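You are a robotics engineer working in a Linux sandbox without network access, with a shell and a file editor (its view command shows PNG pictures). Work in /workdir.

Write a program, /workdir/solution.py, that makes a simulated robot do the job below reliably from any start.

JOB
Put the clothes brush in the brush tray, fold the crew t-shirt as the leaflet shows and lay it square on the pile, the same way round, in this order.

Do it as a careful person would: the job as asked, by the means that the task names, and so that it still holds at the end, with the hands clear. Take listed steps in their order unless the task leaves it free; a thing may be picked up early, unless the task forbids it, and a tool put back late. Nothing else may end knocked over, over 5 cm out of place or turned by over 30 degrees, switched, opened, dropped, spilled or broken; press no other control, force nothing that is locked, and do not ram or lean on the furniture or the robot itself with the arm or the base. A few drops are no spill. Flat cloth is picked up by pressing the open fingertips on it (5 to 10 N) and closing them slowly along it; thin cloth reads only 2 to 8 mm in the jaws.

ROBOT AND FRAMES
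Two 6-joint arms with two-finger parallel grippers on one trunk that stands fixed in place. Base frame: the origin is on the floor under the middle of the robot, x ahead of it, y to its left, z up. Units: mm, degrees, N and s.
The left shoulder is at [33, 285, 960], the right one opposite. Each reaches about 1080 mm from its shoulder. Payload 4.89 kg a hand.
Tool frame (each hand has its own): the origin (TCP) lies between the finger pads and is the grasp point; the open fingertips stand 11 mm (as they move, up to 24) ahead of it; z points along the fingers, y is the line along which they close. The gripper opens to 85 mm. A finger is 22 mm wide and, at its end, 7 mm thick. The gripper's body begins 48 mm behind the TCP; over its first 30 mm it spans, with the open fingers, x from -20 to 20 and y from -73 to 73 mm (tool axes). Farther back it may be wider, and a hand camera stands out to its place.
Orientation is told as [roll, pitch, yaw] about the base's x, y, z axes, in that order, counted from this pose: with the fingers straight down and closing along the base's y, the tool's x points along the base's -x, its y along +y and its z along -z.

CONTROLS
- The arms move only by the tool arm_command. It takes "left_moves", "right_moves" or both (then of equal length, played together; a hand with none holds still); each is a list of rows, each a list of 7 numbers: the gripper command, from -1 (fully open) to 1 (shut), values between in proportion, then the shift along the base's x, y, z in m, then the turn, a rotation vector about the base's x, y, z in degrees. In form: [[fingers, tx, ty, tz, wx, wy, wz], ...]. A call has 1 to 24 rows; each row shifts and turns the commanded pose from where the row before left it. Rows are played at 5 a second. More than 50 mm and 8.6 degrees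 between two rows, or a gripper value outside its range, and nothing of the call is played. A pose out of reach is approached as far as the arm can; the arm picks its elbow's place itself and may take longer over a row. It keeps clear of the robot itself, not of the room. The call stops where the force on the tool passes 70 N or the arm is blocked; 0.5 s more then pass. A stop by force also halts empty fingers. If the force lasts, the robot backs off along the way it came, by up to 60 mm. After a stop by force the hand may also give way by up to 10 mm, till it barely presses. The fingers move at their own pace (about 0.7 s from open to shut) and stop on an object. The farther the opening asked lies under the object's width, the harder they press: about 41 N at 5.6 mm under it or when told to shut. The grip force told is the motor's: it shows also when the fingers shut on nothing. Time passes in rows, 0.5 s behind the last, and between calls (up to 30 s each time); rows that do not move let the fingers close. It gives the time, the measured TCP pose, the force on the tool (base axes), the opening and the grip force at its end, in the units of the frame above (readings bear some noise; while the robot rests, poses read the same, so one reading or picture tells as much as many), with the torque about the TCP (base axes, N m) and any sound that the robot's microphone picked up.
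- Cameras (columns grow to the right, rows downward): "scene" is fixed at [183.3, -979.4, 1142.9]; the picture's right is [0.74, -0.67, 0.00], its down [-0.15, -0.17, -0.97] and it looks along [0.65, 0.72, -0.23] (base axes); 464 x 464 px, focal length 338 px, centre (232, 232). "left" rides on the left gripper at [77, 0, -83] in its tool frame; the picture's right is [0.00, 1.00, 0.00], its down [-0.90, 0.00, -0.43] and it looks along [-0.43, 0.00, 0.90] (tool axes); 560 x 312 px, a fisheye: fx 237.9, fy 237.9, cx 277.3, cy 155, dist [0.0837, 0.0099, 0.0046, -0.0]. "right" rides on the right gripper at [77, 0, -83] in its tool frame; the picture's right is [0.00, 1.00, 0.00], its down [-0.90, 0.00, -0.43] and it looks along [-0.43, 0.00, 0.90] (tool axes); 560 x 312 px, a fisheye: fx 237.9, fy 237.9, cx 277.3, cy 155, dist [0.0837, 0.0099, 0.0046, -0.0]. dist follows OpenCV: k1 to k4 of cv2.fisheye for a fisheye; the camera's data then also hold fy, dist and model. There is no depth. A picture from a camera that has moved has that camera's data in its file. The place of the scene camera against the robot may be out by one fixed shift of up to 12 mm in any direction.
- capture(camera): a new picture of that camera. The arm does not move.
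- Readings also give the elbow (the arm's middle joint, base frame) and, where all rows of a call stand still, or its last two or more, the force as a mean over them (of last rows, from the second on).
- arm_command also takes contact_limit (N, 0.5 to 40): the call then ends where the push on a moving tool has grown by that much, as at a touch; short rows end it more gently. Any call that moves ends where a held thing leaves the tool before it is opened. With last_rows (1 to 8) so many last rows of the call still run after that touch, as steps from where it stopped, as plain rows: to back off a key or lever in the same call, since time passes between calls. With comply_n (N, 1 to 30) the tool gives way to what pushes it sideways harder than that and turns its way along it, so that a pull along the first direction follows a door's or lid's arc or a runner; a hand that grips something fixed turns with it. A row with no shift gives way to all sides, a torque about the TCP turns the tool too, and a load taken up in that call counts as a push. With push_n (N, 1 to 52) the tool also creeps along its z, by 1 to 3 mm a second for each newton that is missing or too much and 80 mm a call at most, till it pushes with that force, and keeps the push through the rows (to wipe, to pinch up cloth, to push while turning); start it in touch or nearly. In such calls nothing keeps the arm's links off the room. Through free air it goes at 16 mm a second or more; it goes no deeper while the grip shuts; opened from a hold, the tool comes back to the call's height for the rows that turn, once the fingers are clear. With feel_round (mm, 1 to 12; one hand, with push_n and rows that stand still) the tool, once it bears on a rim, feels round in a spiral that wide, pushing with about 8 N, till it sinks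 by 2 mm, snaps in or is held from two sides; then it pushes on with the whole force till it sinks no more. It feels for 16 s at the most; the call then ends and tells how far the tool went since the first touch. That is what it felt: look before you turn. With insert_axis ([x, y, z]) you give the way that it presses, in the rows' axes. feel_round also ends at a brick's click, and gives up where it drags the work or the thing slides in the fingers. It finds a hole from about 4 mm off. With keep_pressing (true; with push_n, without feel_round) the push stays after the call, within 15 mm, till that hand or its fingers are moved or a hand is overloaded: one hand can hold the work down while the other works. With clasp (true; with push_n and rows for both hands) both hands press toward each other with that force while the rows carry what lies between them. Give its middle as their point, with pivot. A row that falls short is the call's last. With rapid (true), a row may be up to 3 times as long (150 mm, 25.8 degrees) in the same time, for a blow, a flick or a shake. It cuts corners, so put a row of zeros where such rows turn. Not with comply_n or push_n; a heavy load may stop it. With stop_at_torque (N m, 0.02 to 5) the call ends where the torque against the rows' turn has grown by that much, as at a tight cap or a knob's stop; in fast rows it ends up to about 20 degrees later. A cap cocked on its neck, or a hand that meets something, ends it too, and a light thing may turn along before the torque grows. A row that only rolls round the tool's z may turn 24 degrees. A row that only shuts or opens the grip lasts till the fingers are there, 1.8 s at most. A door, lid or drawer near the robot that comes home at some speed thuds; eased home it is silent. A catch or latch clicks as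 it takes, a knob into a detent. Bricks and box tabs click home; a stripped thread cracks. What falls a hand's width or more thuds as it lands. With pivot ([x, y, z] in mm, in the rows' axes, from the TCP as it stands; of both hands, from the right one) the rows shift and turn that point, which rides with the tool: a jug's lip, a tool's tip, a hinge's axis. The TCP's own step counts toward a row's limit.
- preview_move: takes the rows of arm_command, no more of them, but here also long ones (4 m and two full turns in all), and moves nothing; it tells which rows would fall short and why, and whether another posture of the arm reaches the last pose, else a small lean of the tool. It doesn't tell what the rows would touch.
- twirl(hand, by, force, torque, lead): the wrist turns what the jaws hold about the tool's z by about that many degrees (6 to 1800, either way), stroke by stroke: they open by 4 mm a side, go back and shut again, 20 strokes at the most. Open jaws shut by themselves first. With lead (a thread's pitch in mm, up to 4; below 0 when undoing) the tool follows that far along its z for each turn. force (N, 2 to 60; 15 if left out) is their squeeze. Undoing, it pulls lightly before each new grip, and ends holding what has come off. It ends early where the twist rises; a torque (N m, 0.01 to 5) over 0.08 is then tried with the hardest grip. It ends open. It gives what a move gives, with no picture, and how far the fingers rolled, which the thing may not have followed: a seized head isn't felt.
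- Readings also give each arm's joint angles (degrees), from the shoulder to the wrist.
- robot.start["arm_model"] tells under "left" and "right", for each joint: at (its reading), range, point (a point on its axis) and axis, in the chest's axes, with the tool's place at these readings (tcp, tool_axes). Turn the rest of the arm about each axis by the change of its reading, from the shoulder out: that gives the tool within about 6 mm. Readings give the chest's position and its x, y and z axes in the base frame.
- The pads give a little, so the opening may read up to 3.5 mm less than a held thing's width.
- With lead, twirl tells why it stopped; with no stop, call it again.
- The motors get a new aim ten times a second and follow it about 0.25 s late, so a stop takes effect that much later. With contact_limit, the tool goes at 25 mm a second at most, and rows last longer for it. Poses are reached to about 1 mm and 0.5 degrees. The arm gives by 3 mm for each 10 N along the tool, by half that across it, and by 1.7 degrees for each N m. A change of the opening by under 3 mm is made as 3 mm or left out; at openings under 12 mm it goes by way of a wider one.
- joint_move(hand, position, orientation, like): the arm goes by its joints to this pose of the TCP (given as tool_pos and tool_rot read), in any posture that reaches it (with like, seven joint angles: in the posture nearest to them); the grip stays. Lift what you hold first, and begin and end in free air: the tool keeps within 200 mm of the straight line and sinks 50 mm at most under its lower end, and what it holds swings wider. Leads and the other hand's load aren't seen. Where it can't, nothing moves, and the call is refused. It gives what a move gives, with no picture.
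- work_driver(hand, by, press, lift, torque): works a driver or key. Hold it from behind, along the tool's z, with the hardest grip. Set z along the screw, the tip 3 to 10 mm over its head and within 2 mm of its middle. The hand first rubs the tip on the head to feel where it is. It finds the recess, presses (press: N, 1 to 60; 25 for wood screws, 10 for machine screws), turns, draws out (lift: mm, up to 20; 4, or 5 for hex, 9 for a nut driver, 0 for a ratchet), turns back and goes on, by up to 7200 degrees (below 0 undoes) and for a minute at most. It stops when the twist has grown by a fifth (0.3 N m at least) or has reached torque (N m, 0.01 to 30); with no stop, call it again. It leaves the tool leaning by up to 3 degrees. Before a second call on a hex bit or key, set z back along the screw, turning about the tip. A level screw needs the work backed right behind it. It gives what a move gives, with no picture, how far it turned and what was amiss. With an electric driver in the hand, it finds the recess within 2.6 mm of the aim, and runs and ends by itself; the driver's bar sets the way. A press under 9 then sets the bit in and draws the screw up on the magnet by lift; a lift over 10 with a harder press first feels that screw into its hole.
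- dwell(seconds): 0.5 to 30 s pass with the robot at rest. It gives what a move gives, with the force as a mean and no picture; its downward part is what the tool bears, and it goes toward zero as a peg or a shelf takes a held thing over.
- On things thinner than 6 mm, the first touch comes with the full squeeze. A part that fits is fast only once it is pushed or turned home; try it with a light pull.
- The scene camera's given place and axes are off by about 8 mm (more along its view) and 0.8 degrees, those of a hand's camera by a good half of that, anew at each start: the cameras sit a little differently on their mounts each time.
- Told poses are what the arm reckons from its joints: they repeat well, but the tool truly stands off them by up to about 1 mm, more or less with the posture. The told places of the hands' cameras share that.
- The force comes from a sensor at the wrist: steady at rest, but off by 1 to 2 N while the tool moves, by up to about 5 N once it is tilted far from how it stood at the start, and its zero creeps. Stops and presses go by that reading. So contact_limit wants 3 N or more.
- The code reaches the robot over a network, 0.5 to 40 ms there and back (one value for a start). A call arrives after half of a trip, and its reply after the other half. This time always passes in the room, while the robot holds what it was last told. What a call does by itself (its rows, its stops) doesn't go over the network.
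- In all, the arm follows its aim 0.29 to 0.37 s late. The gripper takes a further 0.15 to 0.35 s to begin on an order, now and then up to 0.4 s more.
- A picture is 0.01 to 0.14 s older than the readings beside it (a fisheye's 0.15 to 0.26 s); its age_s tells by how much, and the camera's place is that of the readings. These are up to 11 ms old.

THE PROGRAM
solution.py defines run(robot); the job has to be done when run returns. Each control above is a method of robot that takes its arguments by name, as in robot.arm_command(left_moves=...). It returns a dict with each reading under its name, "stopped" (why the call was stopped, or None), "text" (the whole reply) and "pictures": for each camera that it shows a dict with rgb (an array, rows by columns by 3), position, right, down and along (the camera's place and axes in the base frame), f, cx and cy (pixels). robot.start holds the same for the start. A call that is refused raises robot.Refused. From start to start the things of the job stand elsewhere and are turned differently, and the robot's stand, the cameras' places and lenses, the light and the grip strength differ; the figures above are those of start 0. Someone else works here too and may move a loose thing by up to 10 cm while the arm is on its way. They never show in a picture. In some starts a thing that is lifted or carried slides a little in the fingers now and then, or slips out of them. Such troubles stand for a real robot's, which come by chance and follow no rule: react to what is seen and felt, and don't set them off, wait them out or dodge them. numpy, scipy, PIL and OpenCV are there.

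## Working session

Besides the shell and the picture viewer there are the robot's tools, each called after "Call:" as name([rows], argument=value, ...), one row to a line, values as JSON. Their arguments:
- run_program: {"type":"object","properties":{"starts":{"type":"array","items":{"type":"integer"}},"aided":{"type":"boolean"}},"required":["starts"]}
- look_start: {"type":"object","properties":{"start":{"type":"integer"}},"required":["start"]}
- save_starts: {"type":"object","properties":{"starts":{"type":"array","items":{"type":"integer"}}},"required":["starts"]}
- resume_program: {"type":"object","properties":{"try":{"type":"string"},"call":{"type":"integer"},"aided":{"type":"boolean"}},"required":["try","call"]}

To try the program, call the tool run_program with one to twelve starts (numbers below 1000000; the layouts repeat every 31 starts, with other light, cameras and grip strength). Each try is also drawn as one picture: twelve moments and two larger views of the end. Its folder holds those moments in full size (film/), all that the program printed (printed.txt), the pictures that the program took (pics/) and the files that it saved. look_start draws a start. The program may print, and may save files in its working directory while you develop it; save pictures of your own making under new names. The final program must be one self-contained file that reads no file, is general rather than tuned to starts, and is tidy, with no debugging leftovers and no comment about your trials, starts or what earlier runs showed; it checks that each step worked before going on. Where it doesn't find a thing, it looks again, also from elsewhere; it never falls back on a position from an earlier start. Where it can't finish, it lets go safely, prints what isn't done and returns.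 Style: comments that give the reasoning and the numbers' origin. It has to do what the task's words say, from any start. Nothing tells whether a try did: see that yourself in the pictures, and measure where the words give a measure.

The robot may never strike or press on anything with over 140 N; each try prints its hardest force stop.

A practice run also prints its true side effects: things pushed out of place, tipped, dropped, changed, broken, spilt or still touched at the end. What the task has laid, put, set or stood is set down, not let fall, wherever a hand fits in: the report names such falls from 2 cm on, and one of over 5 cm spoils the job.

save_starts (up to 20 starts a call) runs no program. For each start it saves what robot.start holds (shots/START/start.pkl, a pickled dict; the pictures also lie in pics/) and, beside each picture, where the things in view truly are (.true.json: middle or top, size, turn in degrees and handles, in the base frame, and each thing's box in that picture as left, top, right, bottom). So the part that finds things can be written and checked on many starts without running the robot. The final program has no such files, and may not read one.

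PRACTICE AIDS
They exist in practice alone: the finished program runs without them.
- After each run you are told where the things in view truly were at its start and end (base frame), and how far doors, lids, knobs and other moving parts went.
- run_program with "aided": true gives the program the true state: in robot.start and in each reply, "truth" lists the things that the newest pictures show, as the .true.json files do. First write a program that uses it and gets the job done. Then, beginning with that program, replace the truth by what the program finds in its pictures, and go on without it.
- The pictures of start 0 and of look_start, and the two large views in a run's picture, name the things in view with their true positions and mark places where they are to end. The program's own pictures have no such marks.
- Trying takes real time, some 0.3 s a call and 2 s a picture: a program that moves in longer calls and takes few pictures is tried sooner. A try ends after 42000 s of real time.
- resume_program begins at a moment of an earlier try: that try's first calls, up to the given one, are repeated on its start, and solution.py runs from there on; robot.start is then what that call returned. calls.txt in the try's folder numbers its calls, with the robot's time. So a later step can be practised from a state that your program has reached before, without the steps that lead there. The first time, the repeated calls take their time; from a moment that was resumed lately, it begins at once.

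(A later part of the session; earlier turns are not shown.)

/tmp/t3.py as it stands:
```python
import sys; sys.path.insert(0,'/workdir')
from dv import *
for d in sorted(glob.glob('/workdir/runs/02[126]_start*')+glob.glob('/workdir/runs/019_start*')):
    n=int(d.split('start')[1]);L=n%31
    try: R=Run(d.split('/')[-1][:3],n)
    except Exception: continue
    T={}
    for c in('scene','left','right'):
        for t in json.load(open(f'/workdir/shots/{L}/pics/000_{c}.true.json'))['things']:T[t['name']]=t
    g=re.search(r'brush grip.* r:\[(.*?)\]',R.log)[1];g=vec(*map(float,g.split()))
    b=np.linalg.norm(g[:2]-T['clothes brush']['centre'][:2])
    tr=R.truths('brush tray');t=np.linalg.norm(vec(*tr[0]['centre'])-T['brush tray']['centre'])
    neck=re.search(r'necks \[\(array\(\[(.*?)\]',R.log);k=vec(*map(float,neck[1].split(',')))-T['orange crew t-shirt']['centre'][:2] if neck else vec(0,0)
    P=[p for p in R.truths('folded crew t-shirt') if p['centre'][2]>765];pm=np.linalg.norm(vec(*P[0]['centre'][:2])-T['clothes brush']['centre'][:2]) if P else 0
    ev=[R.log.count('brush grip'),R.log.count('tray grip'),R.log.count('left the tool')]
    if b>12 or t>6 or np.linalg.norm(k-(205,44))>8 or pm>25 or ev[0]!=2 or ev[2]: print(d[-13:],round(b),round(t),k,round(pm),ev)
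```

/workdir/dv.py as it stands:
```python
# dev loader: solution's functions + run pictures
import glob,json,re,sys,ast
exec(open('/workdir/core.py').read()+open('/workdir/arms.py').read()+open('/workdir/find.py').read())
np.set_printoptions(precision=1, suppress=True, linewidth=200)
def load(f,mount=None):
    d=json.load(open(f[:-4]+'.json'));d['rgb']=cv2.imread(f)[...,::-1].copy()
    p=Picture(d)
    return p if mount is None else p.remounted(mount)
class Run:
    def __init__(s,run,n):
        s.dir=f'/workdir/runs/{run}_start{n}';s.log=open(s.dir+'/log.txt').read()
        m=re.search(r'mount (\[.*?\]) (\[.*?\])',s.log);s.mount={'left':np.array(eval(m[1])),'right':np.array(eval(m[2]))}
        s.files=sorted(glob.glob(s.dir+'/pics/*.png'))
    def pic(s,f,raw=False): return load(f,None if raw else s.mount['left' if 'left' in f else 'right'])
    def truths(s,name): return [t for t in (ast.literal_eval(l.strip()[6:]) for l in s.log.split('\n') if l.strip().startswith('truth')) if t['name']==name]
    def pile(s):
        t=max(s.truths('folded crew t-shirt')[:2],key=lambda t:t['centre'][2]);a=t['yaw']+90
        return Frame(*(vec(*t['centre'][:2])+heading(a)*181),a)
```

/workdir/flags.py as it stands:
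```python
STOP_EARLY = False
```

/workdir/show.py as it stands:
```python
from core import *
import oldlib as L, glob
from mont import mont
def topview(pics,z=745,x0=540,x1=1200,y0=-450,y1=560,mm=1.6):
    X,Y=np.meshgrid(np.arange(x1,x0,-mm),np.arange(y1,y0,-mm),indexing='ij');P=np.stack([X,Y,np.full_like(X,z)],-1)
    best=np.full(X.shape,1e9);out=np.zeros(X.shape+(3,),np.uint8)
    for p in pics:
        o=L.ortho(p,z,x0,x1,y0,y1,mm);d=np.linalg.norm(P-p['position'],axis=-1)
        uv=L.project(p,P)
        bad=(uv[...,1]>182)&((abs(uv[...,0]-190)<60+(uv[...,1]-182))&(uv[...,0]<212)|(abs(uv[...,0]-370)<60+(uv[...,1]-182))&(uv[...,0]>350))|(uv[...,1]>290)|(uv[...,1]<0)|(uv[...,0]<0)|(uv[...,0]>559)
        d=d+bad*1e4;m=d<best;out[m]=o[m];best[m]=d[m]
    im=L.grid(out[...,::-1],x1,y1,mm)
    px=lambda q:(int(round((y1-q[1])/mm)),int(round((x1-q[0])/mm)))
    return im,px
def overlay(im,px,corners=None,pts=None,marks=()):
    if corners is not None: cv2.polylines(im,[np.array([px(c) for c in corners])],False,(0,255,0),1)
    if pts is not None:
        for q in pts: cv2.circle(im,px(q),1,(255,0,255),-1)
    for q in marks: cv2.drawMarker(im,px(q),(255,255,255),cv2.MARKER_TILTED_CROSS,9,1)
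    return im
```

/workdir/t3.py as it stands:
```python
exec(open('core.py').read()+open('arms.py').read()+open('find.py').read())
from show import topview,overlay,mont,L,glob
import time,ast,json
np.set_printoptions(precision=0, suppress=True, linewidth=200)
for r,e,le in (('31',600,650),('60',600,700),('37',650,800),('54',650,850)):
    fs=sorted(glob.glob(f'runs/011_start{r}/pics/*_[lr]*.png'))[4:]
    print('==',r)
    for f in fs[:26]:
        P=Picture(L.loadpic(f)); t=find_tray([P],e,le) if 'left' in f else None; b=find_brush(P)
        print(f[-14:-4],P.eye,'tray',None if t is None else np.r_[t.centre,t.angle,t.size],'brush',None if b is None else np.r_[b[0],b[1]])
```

View /tmp/a.png

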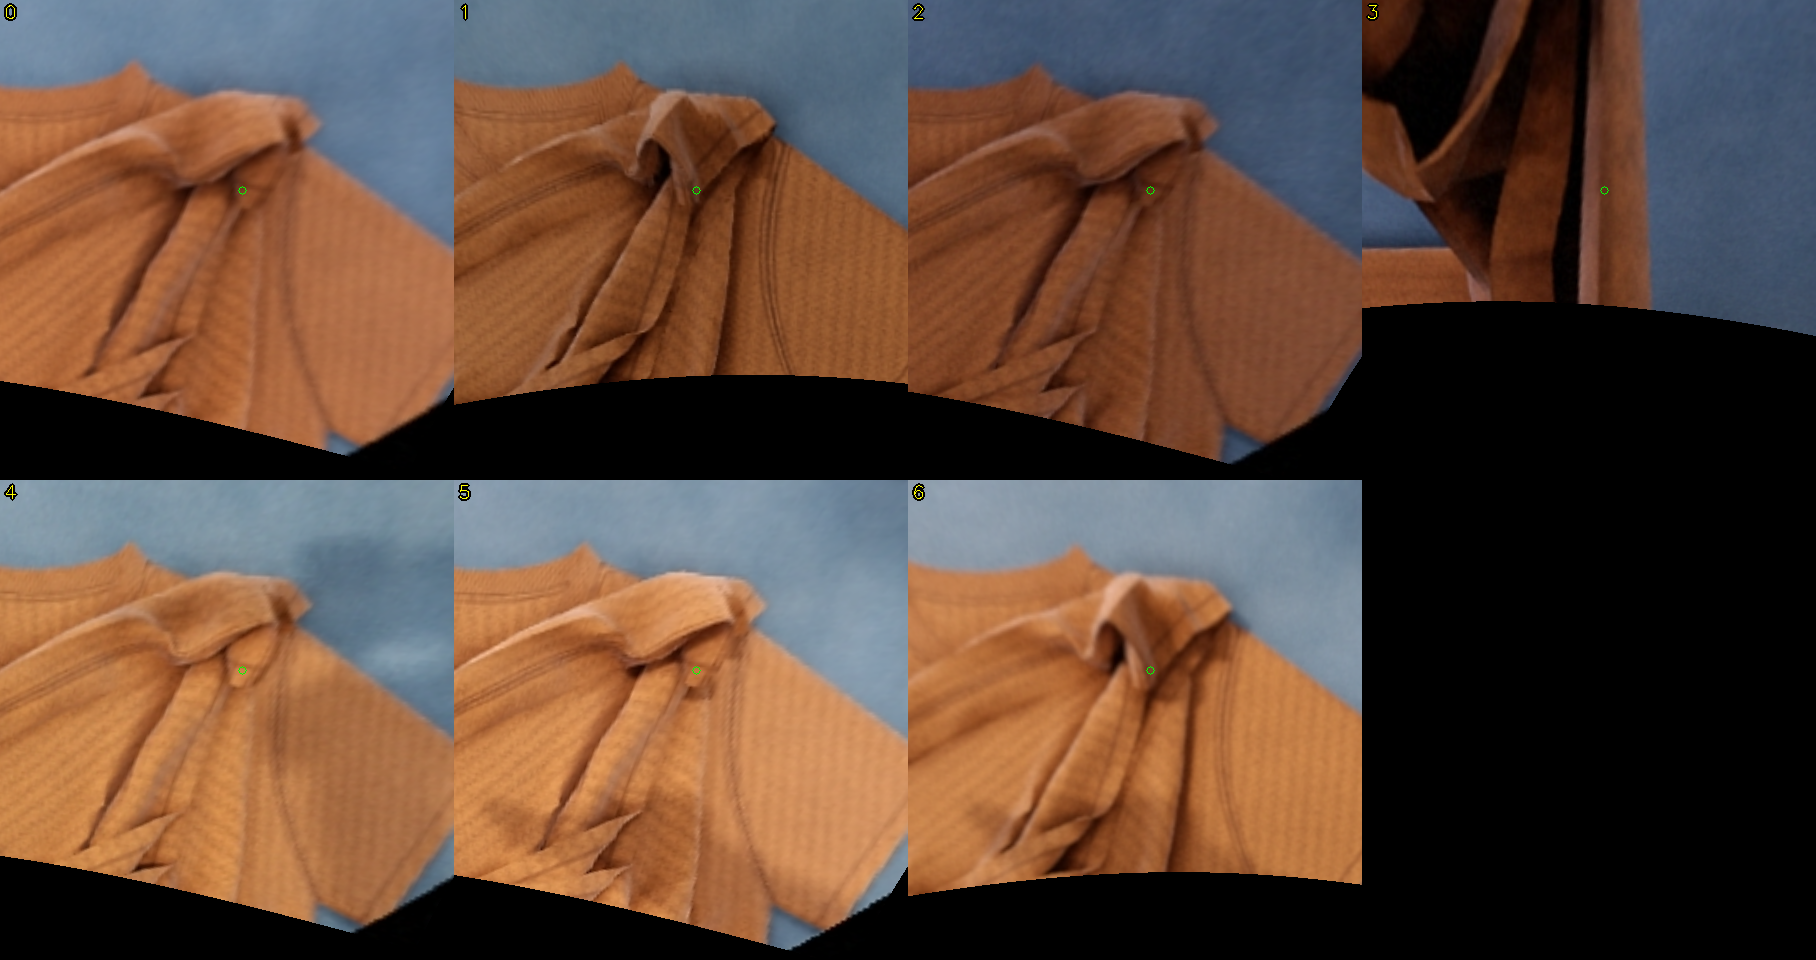

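```bash
cd /workdir && sed -i "s/t=np.linalg.norm(vec(\*tr\[0\]\['centre'\])-T\['brush tray'\]\['centre'\])/t=np.linalg.norm(vec(*tr[0]['centre'])-T['brush tray']['centre']) if tr else -1/" /tmp/t3.py && python /tmp/t3.py; grep -v truth runs/021_start532/log.txt | head -24 | cut -c1-190; grep -v truth runs/026_start1500/log.txt | head -22 | cut -c1-190
```

```text
/019_start156 1 0 [205.1  43.8] 17 [2, 1, 1]
/019_start317 2 0 [0. 0.] 16 [2, 1, 0]
/019_start360 2 0 [206.2  46.6] 16 [2, 1, 1]
/019_start427 1 0 [0. 0.] 0 [2, 0, 0]
/019_start459 3 1 [207.9  41.3] 17 [2, 1, 1]
/021_start532 1 290 [207.1  45.4] 16 [3, 2, 1]
/021_start633 3 -1 [0. 0.] 0 [1, 0, 2]
/021_start700 1 1 [207.6  45.3] 16 [2, 2, 1]
/021_start802 2 0 [205.5  44.5] 17 [2, 1, 2]
022_start1158 1 0 [208.3  45. ] 17 [2, 2, 1]
/022_start994 2 0 [204.1  43.3] 16 [3, 2, 2]
026_start1500 2 0 [205.3  43.3] 17 [3, 2, 2]
{'hang': (45, 0), 'pat': False}
mount [-0.16, 0.33, 0.11, 1.99, -1.17, -1.66] [-0.29, 0.4, 0.73, 1.14, 7.19, 5.16] table 600.0 748.0
brush [ 844.5 -402.6  812. ] 20.556045532226562
brush grip t=23.2 real=80 l:[ 560.8  560.3 1080.5] F[-0.1, -0.3, 0.3] gap 85.1/0.0 r:[ 847.2 -401.5  788.5] F[-0.7, -0.5, 1.2] gap 42.1/31.2 
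   !off [26. 23. 20. 17. 14. 11.  8.  5.  2.  2.  5.  8. 11. 14.] stopped in row 12 (right hand): the force on the tool changed by as much as was asked; the commanded pose now lies on the ro
brush down t=30.0 real=104 l:[ 560.9  560.1 1080.6] F[-0.1, 0.2, 0.2] gap 85.1/0.0 r:[ 708.8 -214.1  749.4] F[0.2, 0.0, 0.9] gap 42.1/31.5 stopped in row 12 (right hand): the force on the to
brush [ 707.1 -216.   775. ] 0.0
brush grip t=48.6 real=157 l:[ 706.9 -213.8  750.8] F[-0.3, 0.0, 0.4] gap 42.1/30.7 r:[ 559.9 -619.7 1079.3] F[0.3, -0.8, 0.0] gap 85.1/0.1 
   !off [59. 30.  1.] stopped in row 3 (left hand): the held thing left the tool; the commanded pose is now the measured one t: 50.1 left_tool_pos: [706.2, -213.2, 863.0] left_tool_rot: [-1.
brush [ 718.6 -181.3  775. ] 18.434947967529297
brush grip t=69.1 real=224 l:[ 718.7 -181.4  751. ] F[-0.7, -0.1, 1.2] gap 42.1/31.7 r:[ 559.6 -620.1 1079.3] F[0.3, -0.7, -0.5] gap 85.1/0.0 
tray [697.4 407.9] 68.62937927246094
   !off [25. 22. 19. 16. 12.  9.  6.  3.  1.  4.  7. 10. 13. 16.] stopped in row 12 (left hand): the force on the tool changed by as much as was asked; the commanded pose now lies on the row
brush down t=80.8 real=268 l:[694.8 399.1 754.9] F[0.1, -0.7, 1.2] gap 42.1/31.7 r:[ 559.6 -620.2 1079.4] F[0.4, 0.4, 0.0] gap 85.1/0.1 stopped in row 12 (left hand): the force on the tool c
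tray [700.1 403.8] 68.19859313964844 [185.8 101.2] brush (array([695.7, 399.8, 775. ]), 68.19859313964844)
tray grip t=106.1 real=340 l:[734.  486.9 749. ] F[0.5, -0.7, 0.8] gap 2.8/26.8 r:[ 689.4 -299.9 1194.6] F[0.1, -0.3, 0.1] gap 85.1/0.1 
tray [716. 694.] 180.0 [186.  95.] brush (array([722.8, 689.4, 775. ]), -2.4895553588867188)
  fit_pile [1035.3 -385.4    8.9  142.   141.9 -141.1 -142.5  368.2  364.1] 0.94
  fit_pile [1037.9 -384.2    9.7  141.   139.2 -140.4 -139.1  366.1  361.4] 0.96
pile [ 859.5 -414.6] 9.669053361242469
necks [(array([1052.1,  160.4]), np.float64(1.3)), (array([1054.4,  161. ]), np.float64(0.8))]
  press t=129.4 real=445 l:[984.7 308.  745.6] F[0.4, -0.2, 1.8] gap 40.5/0.7 r:[941.7  17.4 768. ] F[-0.3, -0.4, 0.7] gap 40.7/0.0 
  press t=130.2 real=479 l:[984.9 308.1 745.1] F[-0.4, -0.1, 5.4] gap 40.5/0.6 r:[941.7  17.4 768.3] F[-0.4, -0.4, 0.6] gap 40.7/0.0 
  shut t=132.1 real=594 l:[985.4 307.6 746.8] F[-0.9, -2.1, 4.9] gap 3.9/7.2 r:[941.6  17.4 768.9] F[0.2, -0.7, -0.1] gap 2.8/31.8 
{'sweep': 45, 'slant': 60, 'cuff': -54, 'toe': 4}
mount [0.15, -0.05, -0.02, -3.21, 2.84, -13.38] [-0.25, -0.33, 0.02, -0.7, 0.08, -1.78] table 602.0 744.0
brush [ 833.8 -390.1  812. ] 20.85445785522461
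brush grip t=23.2 real=102 l:[ 561.1  560.6 1080. ] F[0.4, -0.2, 0.0] gap 85.1/0.1 r:[ 832.6 -390.4  788. ] F[-0.3, 0.0, 1.0] gap 41.6/40.7 
   !off [27.  1.] stopped in row 2 (right hand): the held thing left the tool; the commanded pose is now the measured one [832.6, -390.6, 863.6] -0.0, -0.0, 960.1] chest axes: [[1.0, 0.0, 0.
brush down t=27.0 real=119 l:[ 560.9  560.8 1080. ] F[-0.1, -0.2, -0.1] gap 85.1/0.1 r:[ 708.2 -206.3  778.5] F[-0.7, 0.8, 0.3] gap 0.0/33.0 
brush [ 832.4 -386.6  812. ] 21.801410675048828
brush grip t=43.4 real=177 l:[ 560.9  560.5 1079.3] F[0.1, -0.7, 0.1] gap 85.1/0.2 r:[ 832.1 -388.2  788. ] F[0.6, 0.3, 2.2] gap 41.9/40.2 
   !off [27. 24. 20. 17. 14. 11.  8.  5.  2.  2.  5.  8. 11. 14.] stopped in row 12 (right hand): the force on the tool changed by as much as was asked; the commanded pose now lies on the ro
brush down t=49.9 real=206 l:[ 560.9  560.5 1079.3] F[-0.1, -0.1, 0.2] gap 85.1/0.0 r:[ 708.5 -206.5  749.1] F[-0.4, -0.3, 0.6] gap 41.9/40.4 stopped in row 12 (right hand): the force on the
brush [ 707.8 -211.6  775. ] 0.0
brush grip t=68.7 real=270 l:[ 705.9 -208.   750.1] F[0.3, 0.0, 0.0] gap 41.9/40.7 r:[ 560.  -620.3 1079.5] F[0.0, -0.1, 0.1] gap 85.1/0.1 
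tray [721.3 433.8] 81.02737426757812
   !off [26. 22. 19. 16. 13. 10.  7.  4.  1.  3.  6.  9. 12. 15.] stopped in row 11 (left hand): the force on the tool changed by as much as was asked; the commanded pose now lies on the row
brush down t=80.5 real=321 l:[720.4 424.8 754.3] F[-0.1, 0.0, 1.2] gap 41.9/40.2 r:[ 559.9 -620.4 1079.5] F[-0.6, -0.2, -0.7] gap 85.1/0.1 stopped in row 11 (left hand): the force on the too
tray [721.2 432.1] 81.11934661865234 [186.5  99.8] brush (array([718.9, 420. , 775. ]), 81.02737426757812)
tray grip t=92.2 real=359 l:[734.7 520.3 749.8] F[0.3, -0.1, 1.1] gap 2.9/36.1 r:[ 559.9 -620.5 1079.5] F[0.2, 0.7, -0.6] gap 85.1/0.1 
tray [714. 692.] 180.0 [186.  95.] brush (array([727. , 687.1, 775. ]), -3.012786865234375)
  fit_pile [1024.6 -371.5    9.5  141.5  140.9 -140.2 -141.9  367.2  363.3] 0.94
  fit_pile [1026.1 -369.3   10.2  140.7  138.5 -139.9 -138.6  365.4  360.6] 0.95
pile [ 848.  -401.5] 10.247049683218883
necks [(array([1050.3,  158.3]), np.float64(1.3)), (array([1051.3,  161.5]), np.float64(1.8))]
```

```bash
cd /workdir; wc -l core.py arms.py find.py dev.py flags.py job.py stubs.py; cat mk.sh; cat core.py arms.py
```

```text
  171 core.py
  168 arms.py
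  230 find.py
   20 dev.py
    1 flags.py
  594 job.py
   34 stubs.py
 1218 total
cat core.py arms.py "$@" > solution.py
import copy
import math
import re
import numpy as np
import cv2
from scipy.optimize import least_squares
from scipy.spatial.transform import Rotation

HANDS = ('left', 'right')
TABLE = 740.0


def vec(*values):
    return np.array(values, float)


def heading(degrees):
    return vec(math.cos(math.radians(degrees)), math.sin(math.radians(degrees)))


def bearing(direction):
    return math.degrees(math.atan2(direction[1], direction[0]))


def at(xy, z):
    xy = np.asarray(xy, float)[..., :2]
    return np.concatenate([xy, np.broadcast_to(z, xy.shape[:-1])[..., None]], -1)


# ---------------------------------------------------------------- pictures

class Picture:
    """A hand camera's picture with a colour score: 0 on the table, 1 on cloth."""

    def __init__(self, data):
        self.data = data
        self.axes = np.transpose([data['right'], data['down'], data['along']])
        self.eye = vec(*data['position'])
        self.rgb = cv2.GaussianBlur(data['rgb'].astype(np.float32), (0, 0), 0.6)
        red, green, blue = np.moveaxis(self.rgb, -1, 0)
        warmth = (red - blue) / (red + blue + 6)
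        lit = self.rgb.max(-1) > 50
        cold = warmth[lit & (warmth < -0.07)]
        warm = warmth[lit & (warmth > 0.35) & (green < 0.75 * red)]
        table = np.median(cold) if cold.size > 500 else -0.22
        cloth = np.median(warm) if warm.size > 500 else 0.58
        self.score = ((warmth - table) / (cloth - table)).astype(np.float32)

    def remounted(self, mount):
        """The same picture from a camera turned (3 angles) and shifted (3 lengths) in its own axes."""
        other = copy.copy(self)
        other.axes = self.axes @ Rotation.from_rotvec(mount[:3], degrees=True).as_matrix()
        other.eye = self.eye + self.axes @ mount[3:]
        return other

    def pixel(self, points):
        d = self.data
        x, y, z = np.moveaxis((np.asarray(points, float) - self.eye) @ self.axes, -1, 0)
        r = np.maximum(np.hypot(x, y), 1e-9)
        angle = np.arctan2(r, z)
        scale = angle * np.polyval([*d['dist'][::-1], 1], angle ** 2) / r
        return np.stack([d['cx'] + d['f'] * x * scale, d['cy'] + d['fy'] * y * scale], -1)

    def sample(self, image, points):
        """The image's values at a 2-D array of points; NaN outside the picture."""
        uv = self.pixel(points).astype(np.float32)
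        return cv2.remap(image, uv[..., 0], uv[..., 1], cv2.INTER_LINEAR,
                         borderMode=cv2.BORDER_CONSTANT, borderValue=[math.nan] * 3)


def edge_offsets(picture, points, normals, z, span):
    """How far along each normal cloth gives way to bare table (NaN where it doesn't)."""
    steps = np.arange(-span - 9, span + 10, 1.0)
    s = picture.sample(picture.score, at(points[:, None] + steps[:, None] * normals[:, None], z))
    before, inner, outer, after = s[:, :-19], s[:, 9:-10], s[:, 10:-9], s[:, 19:]
    hit = (before > 0.7) & (inner >= 0.5) & (outer < 0.5) & (after < 0.2)
    offsets = steps[9:-10] + (inner - 0.5) / np.maximum(inner - outer, 1e-6)
    offsets = np.where(hit, offsets, np.inf)
    best = offsets[np.arange(len(points)), np.abs(offsets).argmin(1)]
    return np.where(np.isfinite(best), best, np.nan)


def along_outline(corners, counts):
    points, normals = [], []
    for a, b, n in zip(corners, corners[1:], counts):
        d = (b - a) / np.linalg.norm(b - a)
        points.append(a + (np.arange(n)[:, None] + 0.5) / max(n, 1) * (b - a))
        normals.append(np.tile([d[1], -d[0]], (n, 1)))
    return np.concatenate(points), np.concatenate(normals)


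def fit_outline(pictures, outline, guess, doubt, z, spans=(60, 45, 30, 20, 14, 14), hidden=None):
    guess, doubt = np.array(guess, float), np.array(doubt, float)
    p = guess.copy()
    counts = np.ceil(np.linalg.norm(np.diff(outline(p), axis=0), axis=1) / 6).astype(int)
    for span in spans:
        points, normals = along_outline(outline(p), counts)
        slopes = np.stack([((along_outline(outline(p + e), counts)[0] - points) * normals).sum(1) / 0.1
                           for e in np.eye(len(p)) * 0.1], 1)
        offsets = np.stack([edge_offsets(pic, points, normals, z, span) for pic in pictures])
        nearness = np.stack([np.linalg.norm(at(points, z) - pic.eye, axis=1) ** -4 for pic in pictures])
        nearness = nearness / nearness.max(0) * np.isfinite(offsets)
        seen = nearness.sum(0) > 0
        if hidden:
            seen &= ~hidden(points)
        offset = np.nansum(offsets * nearness, 0) / np.maximum(nearness.sum(0), 1e-9)
        step = np.zeros(len(p))
        for _ in range(5):
            miss = offset - slopes @ step
            w = seen / (1 + (miss / (span / 4)) ** 2) / 10 ** 2
            step = np.linalg.solve(slopes.T @ (slopes * w[:, None]) + np.diag(doubt ** -2),
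                                   slopes.T @ (w * offset) + (guess - p) / doubt ** 2)
        p += step
    miss = np.where(seen, offset - slopes @ step, np.nan)
    return p, points + normals * np.nan_to_num(offset)[:, None], miss


# ---------------------------------------------------------------- the shirt's shape

LENGTH, HALF = 677.0, 248.0
TOP_EDGE = [(0, 21), (35, 18), (60, 11), (78, 0), (92, 15), (145, 37), (207, 62), (365, 148)]
CUFF_LOW, ARMPIT = (297, 272), (HALF, 255)


class Frame:
    """Places on the shirt: u across it, v down from the collar's points."""

    def __init__(self, x, y, angle):
        self.origin, self.angle = vec(x, y), angle
        self.up, self.across = heading(angle), heading(angle - 90)

    @classmethod
    def about(cls, place, point, angle):
        """The frame at this angle whose point (u, v) lies at place."""
        return cls(*place[:2] - cls(0, 0, angle)(*point), angle)

    def __call__(self, u, v):
        return self.origin + np.multiply.outer(u, self.across) - np.multiply.outer(v, self.up)

    def of(self, xy):
        rel = np.asarray(xy)[..., :2] - self.origin
        return vec(rel @ self.across, -rel @ self.up)


def top_edge(u):
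    return float(np.interp(abs(u), *zip(*TOP_EDGE)))


def shoulders(u_far, u_near):
    inner = [(u, v) for u, v in TOP_EDGE if u < 100]
    return [(u_far, top_edge(u_far)), *inner[:0:-1], *[(-u, v) for u, v in inner], (u_near, top_edge(u_near))]


def open_outline(p):
    far_top, far_hem, length = p[3:]
    corners = [(-HALF, length), (far_hem, length), (far_top, ARMPIT[1]), *shoulders(207, -207)]
    return Frame(*p[:3])(*np.transpose(corners))


def spread_outline(p):
    far_top, far_hem, near_hem, length, du, dv = p[3:]
    corners = [(far_hem, length), *shoulders(far_top, -TOP_EDGE[-2][0]),
               (-TOP_EDGE[-1][0] - du, TOP_EDGE[-1][1] + dv), (-CUFF_LOW[0] - du, CUFF_LOW[1] + dv),
               (-ARMPIT[0], ARMPIT[1]), (near_hem, length), (far_hem, length)]
    return Frame(*p[:3])(*np.transpose(corners))


def folded_outline(p):
    far_top, far_end, near_top, near_end, far_length, near_length = p[3:]
    corners = [(far_end, far_length), *shoulders(far_top, near_top), (near_end, near_length), (far_end, far_length)]
    return Frame(*p[:3])(*np.transpose(corners))


# ---------------------------------------------------------------- arms

TIP = 23.0
BASE = {'left': vec(60, 420, 960), 'right': vec(60, -420, 960)}
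DOWN = np.diag([-1.0, 1.0, -1.0])
CAMERA = vec(77, 0, -83)


class GiveUp(Exception):
    pass


def swung(turn, tilt, toward):
    """The turn, with the fingertips swung by tilt toward a bearing."""
    return Rotation.from_rotvec(at(heading(toward - 90), 0.0) * tilt, degrees=True).as_matrix() @ turn


def tool(yaw=0.0, tilt=0.0, toward=0.0):
    """Fingers down, closing along y turned by yaw; then swung."""
    return swung(Rotation.from_euler('z', yaw, degrees=True).as_matrix() @ DOWN, tilt, toward)


def stretch(hand, tip, turn):
    wrist = np.asarray(tip, float) - (TIP + 242) * turn[:, 2] - BASE[hand]
    side = 1 if hand == 'left' else -1
    plane = bearing(wrist) + side * math.degrees(math.asin(134 / max(np.hypot(*wrist[:2]), 135)))
    normal = at(heading(plane + 90), 0.0)
    link = np.cross(turn[:, 2], normal)
    return np.linalg.norm(wrist - normal * (wrist @ normal) - 100 * link / np.linalg.norm(link))


def reaches(hand, tip, turn):
    return stretch(hand, tip, turn) <= 805


def leaning(hand, tip, yaw, toward=None, least=0):
    """The most upright turn with which the hand reaches tip (failing that, the best one)."""
    if toward is None:
        toward = bearing(tip[:2] - BASE[hand][:2]) + (8 if hand == 'left' else -8)
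    turns = [tool(yaw, tilt, toward) for tilt in range(least, 62, 2)]
    return min(turns, key=lambda turn: max(stretch(hand, tip, turn), 798))


def pitched(hand, tip, yaw, lean, pitch=0):
    """The turn with this lean in the plane of the pads, tipped out of that plane as near to pitch as the reach allows."""
    values = sorted(range(-56, 57, 2), key=lambda value: abs(value - pitch))
    turns = [swung(tool(yaw, lean, yaw), value, yaw + 90) for value in values]
    return min(turns, key=lambda turn: max(stretch(hand, tip, turn), 800))


def eased(hand, tip, turn):
    """The turn, with the fingers swung away from the shoulder as far as the reach needs."""
    turns = [swung(turn, tilt, bearing(tip - BASE[hand])) for tilt in range(0, 26)]
    return min(turns, key=lambda turn: max(stretch(hand, tip, turn), 808))


def roll(hand, tip, turn):
    """The hand's yaw counted from its arm's direction; the wrist cannot take this past 180 degrees."""
    *_, z, w = Rotation.from_matrix(turn @ DOWN).as_quat()
    return (2 * math.degrees(math.atan2(z, w)) - bearing(tip - BASE[hand]) + 180) % 360 - 180


class Arms:
    def __init__(self, robot):
        self.robot, self.now = robot, robot.start
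        self.aim = {hand: self.pose(hand) for hand in HANDS}
        self.jaw = {hand: (0.0 if self.now[hand + '_gripper_force'] > 2 else self.gap(hand)) for hand in HANDS}
        self.mount = {hand: np.zeros(6) for hand in HANDS}

    def pose(self, hand):
        turn = Rotation.from_euler('xyz', self.now[hand + '_tool_rot'], degrees=True).as_matrix() @ DOWN
        return vec(*self.now[hand + '_tool_pos']) + TIP * turn[:, 2], turn

    def tip(self, hand):
        return self.aim[hand][0].copy()

    def turn(self, hand):
        return self.aim[hand][1]

    def gap(self, hand):
        return self.now[hand + '_finger_gap']

    def force(self, hand):
        return vec(*self.now[hand + '_ft_force'])

    def picture(self, hand):
        self.shot = self.robot.capture(camera=hand)
        return Picture(self.shot['pictures'][hand]).remounted(self.mount[hand])

    def legs(self, ways, hands, step):
        """The ways with nothing left open, and with a stop put in where a wrist has far to turn."""
        legs, aim, jaw = [], dict(self.aim), dict(self.jaw)
        for way in ways:
            goals, halfway, far_round = {}, {}, False
            for hand in hands:
                tip, turn, gap = (*way.get(hand, ()), None, None, None)[:3]
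                tip = aim[hand][0] if tip is None else np.asarray(tip, float)
                turn = eased(hand, tip, aim[hand][1] if turn is None else turn)
                jaw[hand] = jaw[hand] if gap is None else gap
                rolls, middle = (roll(hand, *aim[hand]), roll(hand, tip, turn)), (tip + aim[hand][0]) / 2
                far_round |= np.ptp(rolls) > 140
                goals[hand] = halfway[hand] = tip, turn, jaw[hand]
                if hand in way:
                    halfway[hand] = middle, leaning(hand, middle, np.mean(rolls) + bearing(middle - BASE[hand])), jaw[hand]
                aim[hand] = tip, turn
            legs += [(poses, way.get('step', step)) for poses in ([halfway, goals] if far_round else [goals])]
        return legs

    def rows(self, legs, hands):
        """Each hand's rows for the legs, and the leg that each row belongs to."""
        rows, owners = {hand: [] for hand in hands}, []
        for index, (poses, step) in enumerate(legs):
            count, changes = 1, {}
            for hand, (tip, turn, gap) in poses.items():
                old_tip, old_turn = self.aim[hand]
                shift = tip - old_tip - TIP * (turn[:, 2] - old_turn[:, 2])
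                spin = Rotation.from_matrix(turn @ old_turn.T).as_rotvec(degrees=True)
                count = max(count, math.ceil(np.linalg.norm(shift) / step), math.ceil(np.linalg.norm(spin) / 8.4))
                self.aim[hand], self.jaw[hand], changes[hand] = (tip, turn), gap, vec(*shift / 1000, *spin)
            for hand, change in changes.items():
                rows[hand] += [[1 - self.jaw[hand] / 42.5, *(change / count).tolist()]] * count
            owners += [index] * count
        return rows, owners

    def command(self, rows, options):
        try:
            self.now = self.robot.arm_command(**{hand + '_moves': moves for hand, moves in rows.items()}, **options)
        except self.robot.Refused as refusal:
            log('   !refused', refusal)
            if 'may have moved' not in str(refusal):
                raise
            self.now = {**self.robot.dwell(seconds=0.5), 'stopped': 'broken off'}
        return self.now['stopped']

    def move(self, *ways, step=45.0, batch=14, **options):
        """Each way maps a hand to (tip, turn, gap); None keeps a value. Returns why it stopped, or None."""
        hands = [hand for hand in HANDS if any(hand in way for way in ways)]
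        legs = self.legs(ways, hands, step)
        for _ in range(3):
            starts = {hand: tip - TIP * turn[:, 2] for hand, (tip, turn) in self.aim.items()}
            rows, owners = self.rows(legs, hands)
            tracks = {hand: starts[hand] + 1000 * np.cumsum(rows[hand], 0)[:, 1:4] for hand in hands}
            for part in np.array_split(np.arange(len(owners)), math.ceil(len(owners) / batch)):
                stop = self.command({hand: rows[hand][part[0]:part[-1] + 1] for hand in hands}, options)
                off = np.max([np.linalg.norm(tracks[hand][part] - self.now[hand + '_tool_pos'], axis=1) for hand in hands], 0)
                if stop or off[-1] > 9:
                    break
            else:
                return None
            log('   !off', off.round(), stop, self.now[hands[0] + '_tool_pos'], self.now['text'][-200:].replace('\n', ' '))
            self.aim.update({hand: self.pose(hand) for hand in hands})
            letting_go = all(self.jaw[hand] > 10 for hand in hands)
            if stop and 'broken off' not in stop and not (letting_go and 'left the tool' in stop):
                self.jaw.update({hand: gap for hand, (_, _, gap) in legs[owners[part[off.argmin()]]][0].items()})
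                return stop
            legs = legs[owners[part[off.argmin()]]:]
        return stop or 'out of reach'

    def go(self, step=45.0, contact_limit=None, **way):
        return self.move(way, step=step, **({'contact_limit': contact_limit} if contact_limit else {}))


def eye_at(eye, yaw, tilt, aside=0.0):
    """Hand pose that puts the camera at eye, the open fingers swung by tilt toward the picture's bottom."""
    turn = swung(tool(yaw, tilt, yaw), aside, yaw + 90)
    return eye - turn @ CAMERA + TIP * turn[:, 2], turn, 85
```

```bash
cd /workdir; cat find.py dev.py flags.py
```

```text
# ---------------------------------------------------------------- finding things

CELL = 2.0
GRID = np.stack(np.meshgrid(np.arange(500, 1400, CELL), np.arange(-950, 950, CELL), indexing='ij'), -1)
FINGERS = [[(135, 178), (215, 178), (215, 312), (0, 312)], [(345, 178), (425, 178), (560, 312), (345, 312)],
           [(0, 292), (560, 292), (560, 312), (0, 312)]]
PILE_TOP, PILE_WIDTH, PILE_LENGTH = TABLE + 39, 286.0, 372.0
PILE_MIDDLE = (0, 190)
BRUSH_SIZE, BRUSH_HEIGHT = (130.0, 42.0), 33.0
TRAY_SIZE, TRAY_HEIGHT = (180.0, 95.0), 22.0


def unhidden(picture, points):
    free = cv2.fillPoly(np.ones(picture.score.shape, np.float32), [np.int32(FINGERS[0])], 0)
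    for corners in FINGERS[1:]:
        cv2.fillPoly(free, [np.int32(corners)], 0)
    return picture.sample(free, points) > 0.99


def common_spots(first, second):
    """Details of the cloth as each of two pictures, taken from one place, puts them on the table."""
    points = at(GRID, TABLE + 15)
    views, both = [], np.uint8(np.linalg.norm(GRID - first.eye[:2], axis=-1) < 650)
    for picture in (first, second):
        grey = np.nan_to_num(picture.sample(np.log(picture.rgb[..., 0] + 20), points))
        detail = cv2.GaussianBlur(grey, (0, 0), 1) - cv2.GaussianBlur(grey, (0, 0), 6)
        views.append(np.uint8(np.clip(128 + 350 * detail, 0, 255)))
        both &= unhidden(picture, points)
    cloth = cv2.dilate(np.uint8(first.sample(first.score, points) > 0.8), np.ones((9, 9)))
    here = cv2.goodFeaturesToTrack(views[0], 150, 0.02, 6, mask=cv2.erode(both, np.ones((27, 27))) & cloth, blockSize=9)
    if here is None or len(here) < 10:
        return np.zeros((2, 0, 3))
    there, found, _ = cv2.calcOpticalFlowPyrLK(*views, here, None, winSize=(23, 23), maxLevel=2)
    return [at(GRID[0, 0] + CELL * cells[found[:, 0] > 0, 0, ::-1], TABLE + 15) for cells in (here, there)]


def mount_error(first, *others):
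    pairs = [(other, *common_spots(first, other)) for other in others]
    light = np.max([picture.rgb for picture in (first, *others)], 0).max(-1)[222:240].mean(0)
    dark = np.flatnonzero(light < 0.6 * np.percentile(light[225:330], 20))
    jaw_column = (dark[dark < 277].max(initial=0) + dark[dark > 277].min(initial=554)) / 2
    jaw_middle = first.eye + first.axes @ vec(0, 41, 117)

    def landing(picture, spots, mount):
        eye = picture.eye + picture.axes @ mount[3:]
        rays = (spots - picture.eye) @ Rotation.from_rotvec(picture.axes @ mount[:3], degrees=True).as_matrix().T
        return (eye + rays * (spots[:, 2:] - eye[2]) / rays[:, 2:])[:, :2]

    def misses(mount):
        apart = np.concatenate([landing(first, here, mount) - landing(other, there, mount) for other, here, there in pairs]).ravel()
        off_middle = first.remounted(mount).pixel(jaw_middle)[0] - jaw_column
        return [*apart / np.sqrt(1 + (apart / 3) ** 2) / 3, off_middle / 0.7, *mount / np.repeat([0.35, 4.0], 3)]

    return least_squares(misses, np.zeros(6)).x


def plan_view(pictures, z):
    """Colour score and colour on the plane at height z, from the nearest camera that sees each cell."""
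    points = at(GRID, z)
    nearest = np.full(GRID.shape[:2], np.inf)
    score, rgb = np.full(GRID.shape[:2], np.nan, np.float32), np.zeros(points.shape, np.float32)
    for picture in pictures:
        distance = np.linalg.norm(GRID - picture.eye[:2], axis=-1)
        better = unhidden(picture, points) & (distance < nearest)
        nearest[better] = distance[better]
        score[better] = picture.sample(picture.score, points)[better]
        rgb[better] = picture.sample(picture.rgb, points)[better]
    return score, rgb


def blobs(mask, smallest, opening=3):
    """Outlines (table coordinates) of the mask's patches, largest first."""
    mask = cv2.morphologyEx(np.uint8(mask), cv2.MORPH_OPEN, np.ones((opening, opening)))
    contours = cv2.findContours(mask, cv2.RETR_EXTERNAL, cv2.CHAIN_APPROX_NONE)[0]
    outlines = [np.float32(GRID[0, 0] + CELL * c[:, 0, ::-1]) for c in contours]
    return sorted((o for o in outlines if cv2.contourArea(o) > smallest), key=cv2.contourArea, reverse=True)


class Box:
    """The smallest rectangle round an outline; angle is that of its long side."""

    def __init__(self, outline, near_angle=0.0):
        centre, (a, b), angle = cv2.minAreaRect(outline)
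        self.centre, self.size = vec(*centre), vec(max(a, b), min(a, b)) + CELL
        self.angle = (angle + (0 if a >= b else 90) - near_angle + 90) % 180 - 90 + near_angle
        self.filled = cv2.contourArea(outline) / max(a * b, 1)

    def like(self, size, tolerance):
        return self.filled > 0.77 and np.all(np.abs(self.size - size) < tolerance)


def is_cloth(score, rgb):
    return (score > 0.65) & (rgb[..., 1] < 0.76 * rgb[..., 0])


def find_table(pictures):
    """The x of the table's near edge and the y of its left end."""
    score, rgb = plan_view(pictures, TABLE)
    top = cv2.morphologyEx(np.uint8((score < 0.14) | is_cloth(score, rgb)), cv2.MORPH_OPEN, np.ones((3, 3)))
    patches = blobs(cv2.morphologyEx(top, cv2.MORPH_CLOSE, np.ones((11, 11))), 5e5, 7)
    if not patches:
        return None
    x, y = patches[0].T
    edge = np.median([x[y == column].min() for column in np.unique(y)])
    left_end = np.median([y[x == row].max() for row in np.unique(x[(x > edge) & (x < edge + 300)])])
    return float(edge - CELL), float(left_end + CELL)


def find_tray(pictures, edge, left_end, near_angle):
    score, rgb = plan_view(pictures, TABLE + 0.7 * TRAY_HEIGHT)
    pale = (score > 0.16) & ~is_cloth(score, rgb) & (GRID[..., 0] > edge + 8) & (GRID[..., 1] < left_end - 14)
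    pale &= rgb[..., 2] > 0.45 * np.median(rgb[score < 0.14][:, 2])
    for outline in blobs(cv2.morphologyEx(np.uint8(pale), cv2.MORPH_CLOSE, np.ones((5, 5))), 8000, 7):
        box = Box(outline, near_angle)
        if outline[:, 1].max() > left_end - 20 and abs(box.angle - 180) < 20 and 55 < box.size[1] < TRAY_SIZE[1]:
            box.centre += heading(box.angle - 90) * (TRAY_SIZE[1] + 3 - box.size[1]) / 2
            box.size[1] = TRAY_SIZE[1]
        if box.like(vec(*TRAY_SIZE) + 5, 22) and box.centre[0] < edge + 450 and box.centre[1] > left_end - 800:
            return box


def find_brush(pictures, edge):
    """The middle of the brush's top and its direction."""
    z = PILE_TOP + BRUSH_HEIGHT
    found = []
    for picture in pictures:
        score, rgb = plan_view([picture], z)
        red, green, blue = np.moveaxis(rgb, -1, 0)
        steep = np.linalg.norm(GRID - picture.eye[:2], axis=-1) < 1.15 * (picture.eye[2] - z)
        black = rgb.max(-1) < 0.5 * np.median(blue[score < 0.14])
        wood = (green > 0.76 * red) & (green < red) & (red > 90)
        looks = [(wood & (score > level), 5, 12, doubt) for level, doubt in ((0.46, 0), (0.41, 10), (0.36, 20))]
        looks += [((green > hue * red) & (score > np.where(black, 0.11, level)), 9, 17, 1000) for hue, level in ((0.7, 0.26), (0.76, 0.36))]
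        for mask, opening, tolerance, doubt in looks:
            for outline in blobs(mask & steep, 1500, opening):
                box = Box(outline)
                ray = at(box.centre, z) - picture.eye
                shrink = BRUSH_SIZE[0] / box.size[0]
                height = picture.eye[2] + ray[2] * shrink
                if box.like(vec(*BRUSH_SIZE) / shrink, tolerance) and TABLE - 5 * tolerance + 40 < height < TABLE + 140:
                    usual = min(TABLE + BRUSH_HEIGHT + 2, z, key=lambda level: abs(level - height))
                    height = usual if height < usual + 0.09 * -ray[2] else height
                    top = picture.eye + ray * (height - picture.eye[2]) / ray[2]
                    found += [(np.hypot(*ray[:2]) + doubt, top, box.angle)] * int(top[0] > edge + 15)
    return min(found, key=lambda item: item[0])[1:] if found else None


def fit_pile(pictures, guess, z=PILE_TOP - 8):
    p, _, miss = fit_outline(pictures, folded_outline, [*guess.origin, guess.angle, *np.repeat([140, -140, 365], 2)],
                             [30, 30, 6, 4, 4, 4, 4, 6, 6], z, (45, 30, 20, 14, 14))
    log('  fit_pile', p, np.mean(np.abs(miss) < 8).round(2))
    return Frame(*p[:3]) if np.mean(np.abs(miss) < 8) > 0.55 else None


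def fit_stack(picture, guess):
    """The pile with the folded shirt on it, whose soft outline may differ from the pile's."""
    p, _, miss = fit_outline([picture], folded_outline, [*guess.origin, guess.angle, *np.repeat([142, -142, 365], 2)],
                             [30, 30, 4, 12, 12, 12, 12, 10, 10], PILE_TOP + 4, (45, 30, 24, 24))
    log('  fit_stack', p, np.mean(np.abs(miss) < 10).round(2))
    return Frame(*p[:3]) if np.mean(np.abs(miss) < 10) > 0.5 else None


def find_pile(pictures):
    score, rgb = plan_view(pictures, PILE_TOP - 8)
    for outline in blobs(is_cloth(score, rgb), 6e4, 5):
        box = Box(outline)
        if box.like((PILE_LENGTH + 10, PILE_WIDTH + 10), 45):
            return fit_pile(pictures, Frame(*box.centre + heading(box.angle) * PILE_LENGTH / 2, box.angle))


def neck_outline(p):
    corners = [(78, 0), *shoulders(80, -207)[4:]]
    corners[-1] = (-207, top_edge(207) + p[3])
    return Frame(*p[:3])(*np.transpose(corners))


def over(pile, xy, margin=0.0):
    u, v = pile.of(xy)
    return (np.abs(u) < PILE_WIDTH / 2 + margin) & (np.abs(v - PILE_LENGTH / 2 + 5) < PILE_LENGTH / 2 + margin)


def find_heap(pictures, pile):
    score, rgb = plan_view(pictures, TABLE + 4)
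    heaps = blobs(is_cloth(score, rgb) & ~over(pile, GRID, 45), 4e4)
    return heaps[0] if heaps else None


def find_neck(pictures, pile):
    heap = find_heap(pictures, pile)
    if heap is None:
        return None
    score, _ = plan_view(pictures, TABLE + 4)
    score = np.clip(np.nan_to_num(score, nan=0.5), 0, 1)
    best = (-1, None)
    for angle in range(-60, 61, 4):
        points, normals = along_outline(neck_outline([0, 0, angle, 10]), [4, 4, 4, 4, 4, 4, 3, 6])
        origins = heap - Frame(0, 0, angle)(-78, 0)
        sides = []
        for side in (-5, 5):
            cells = np.float32((origins[:, None] + points + side * normals - GRID[0, 0]) / CELL)
            sides.append(cv2.remap(score, cells[..., 1], cells[..., 0], cv2.INTER_LINEAR).mean(1))
        match = sides[0] - sides[1]
        if match.max() > best[0]:
            best = match.max(), [*origins[match.argmax()], angle, 10]
    p, _, miss = fit_outline(pictures, neck_outline, best[1], [15, 15, 5, 15], TABLE + 4, (14, 14, 10))
    if np.mean(np.abs(miss) < 3) > 0.85:
        return Frame(*p[:3])


def chest(picture, frame, z, margin):
    """The contrast pattern on the packet's chest, in its own frame."""
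    u, v = np.meshgrid(np.arange(-90 - margin, 91 + margin, CELL), np.arange(90 - margin, 301 + margin, CELL))
    places = frame(u, v)
    light = picture.sample(np.log(picture.rgb[..., 0] + 20), at(places, z))
    light = np.nan_to_num(light, nan=np.nanmedian(light))
    return cv2.GaussianBlur(light, (0, 0), 0.8) - cv2.GaussianBlur(light, (0, 0), 9)


def find_chest(picture, patch, guess, z, margin=60):
    best = (-1, guess)
    for spins in (np.arange(-18, 19, 3), np.arange(-2, 2.1, 0.5)):
        start = best[1]
        for spin in spins:
            frame = Frame.about(start(*PILE_MIDDLE), PILE_MIDDLE, start.angle + spin)
            _, match, _, cell = cv2.minMaxLoc(cv2.matchTemplate(chest(picture, frame, z, margin), patch, cv2.TM_CCOEFF_NORMED))
            if match > best[0]:
                best = match, Frame(*frame(*vec(*cell) * CELL - margin), frame.angle)
    return best[::-1]


import time, os, re
np.set_printoptions(precision=1, suppress=True, linewidth=200)
T0 = time.time()
def log(*a):
    with open('log.txt', 'a') as f: print(*a, file=f)
def start_no(): return int(re.findall(r'start(\d+)', os.getcwd())[-1])
def truth(r):
    t = r.get('truth', [])
    return t if isinstance(t, list) else t['things']
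def rep(arms, m=''):
    l = arms.now
    log(f"{m} t={l['t']} real={time.time()-T0:.0f}", *[f"{h[0]}:{arms.pose(h)[0]} F{l[h+'_ft_force']} gap {l[h+'_finger_gap']}/{l[h+'_gripper_force']}" for h in HANDS], l['stopped'] or '')
def logtruth(arms, only=None):
    for t in truth(arms.shot):
        if only and only not in t['name']: continue
        log('   truth', {k: v for k, v in t.items() if k not in ('box',)})
def scene(arms):
    arms.shot = arms.robot.capture(camera='scene'); logtruth(arms, 'orange crew t-shirt')
STOP_EARLY = False
```

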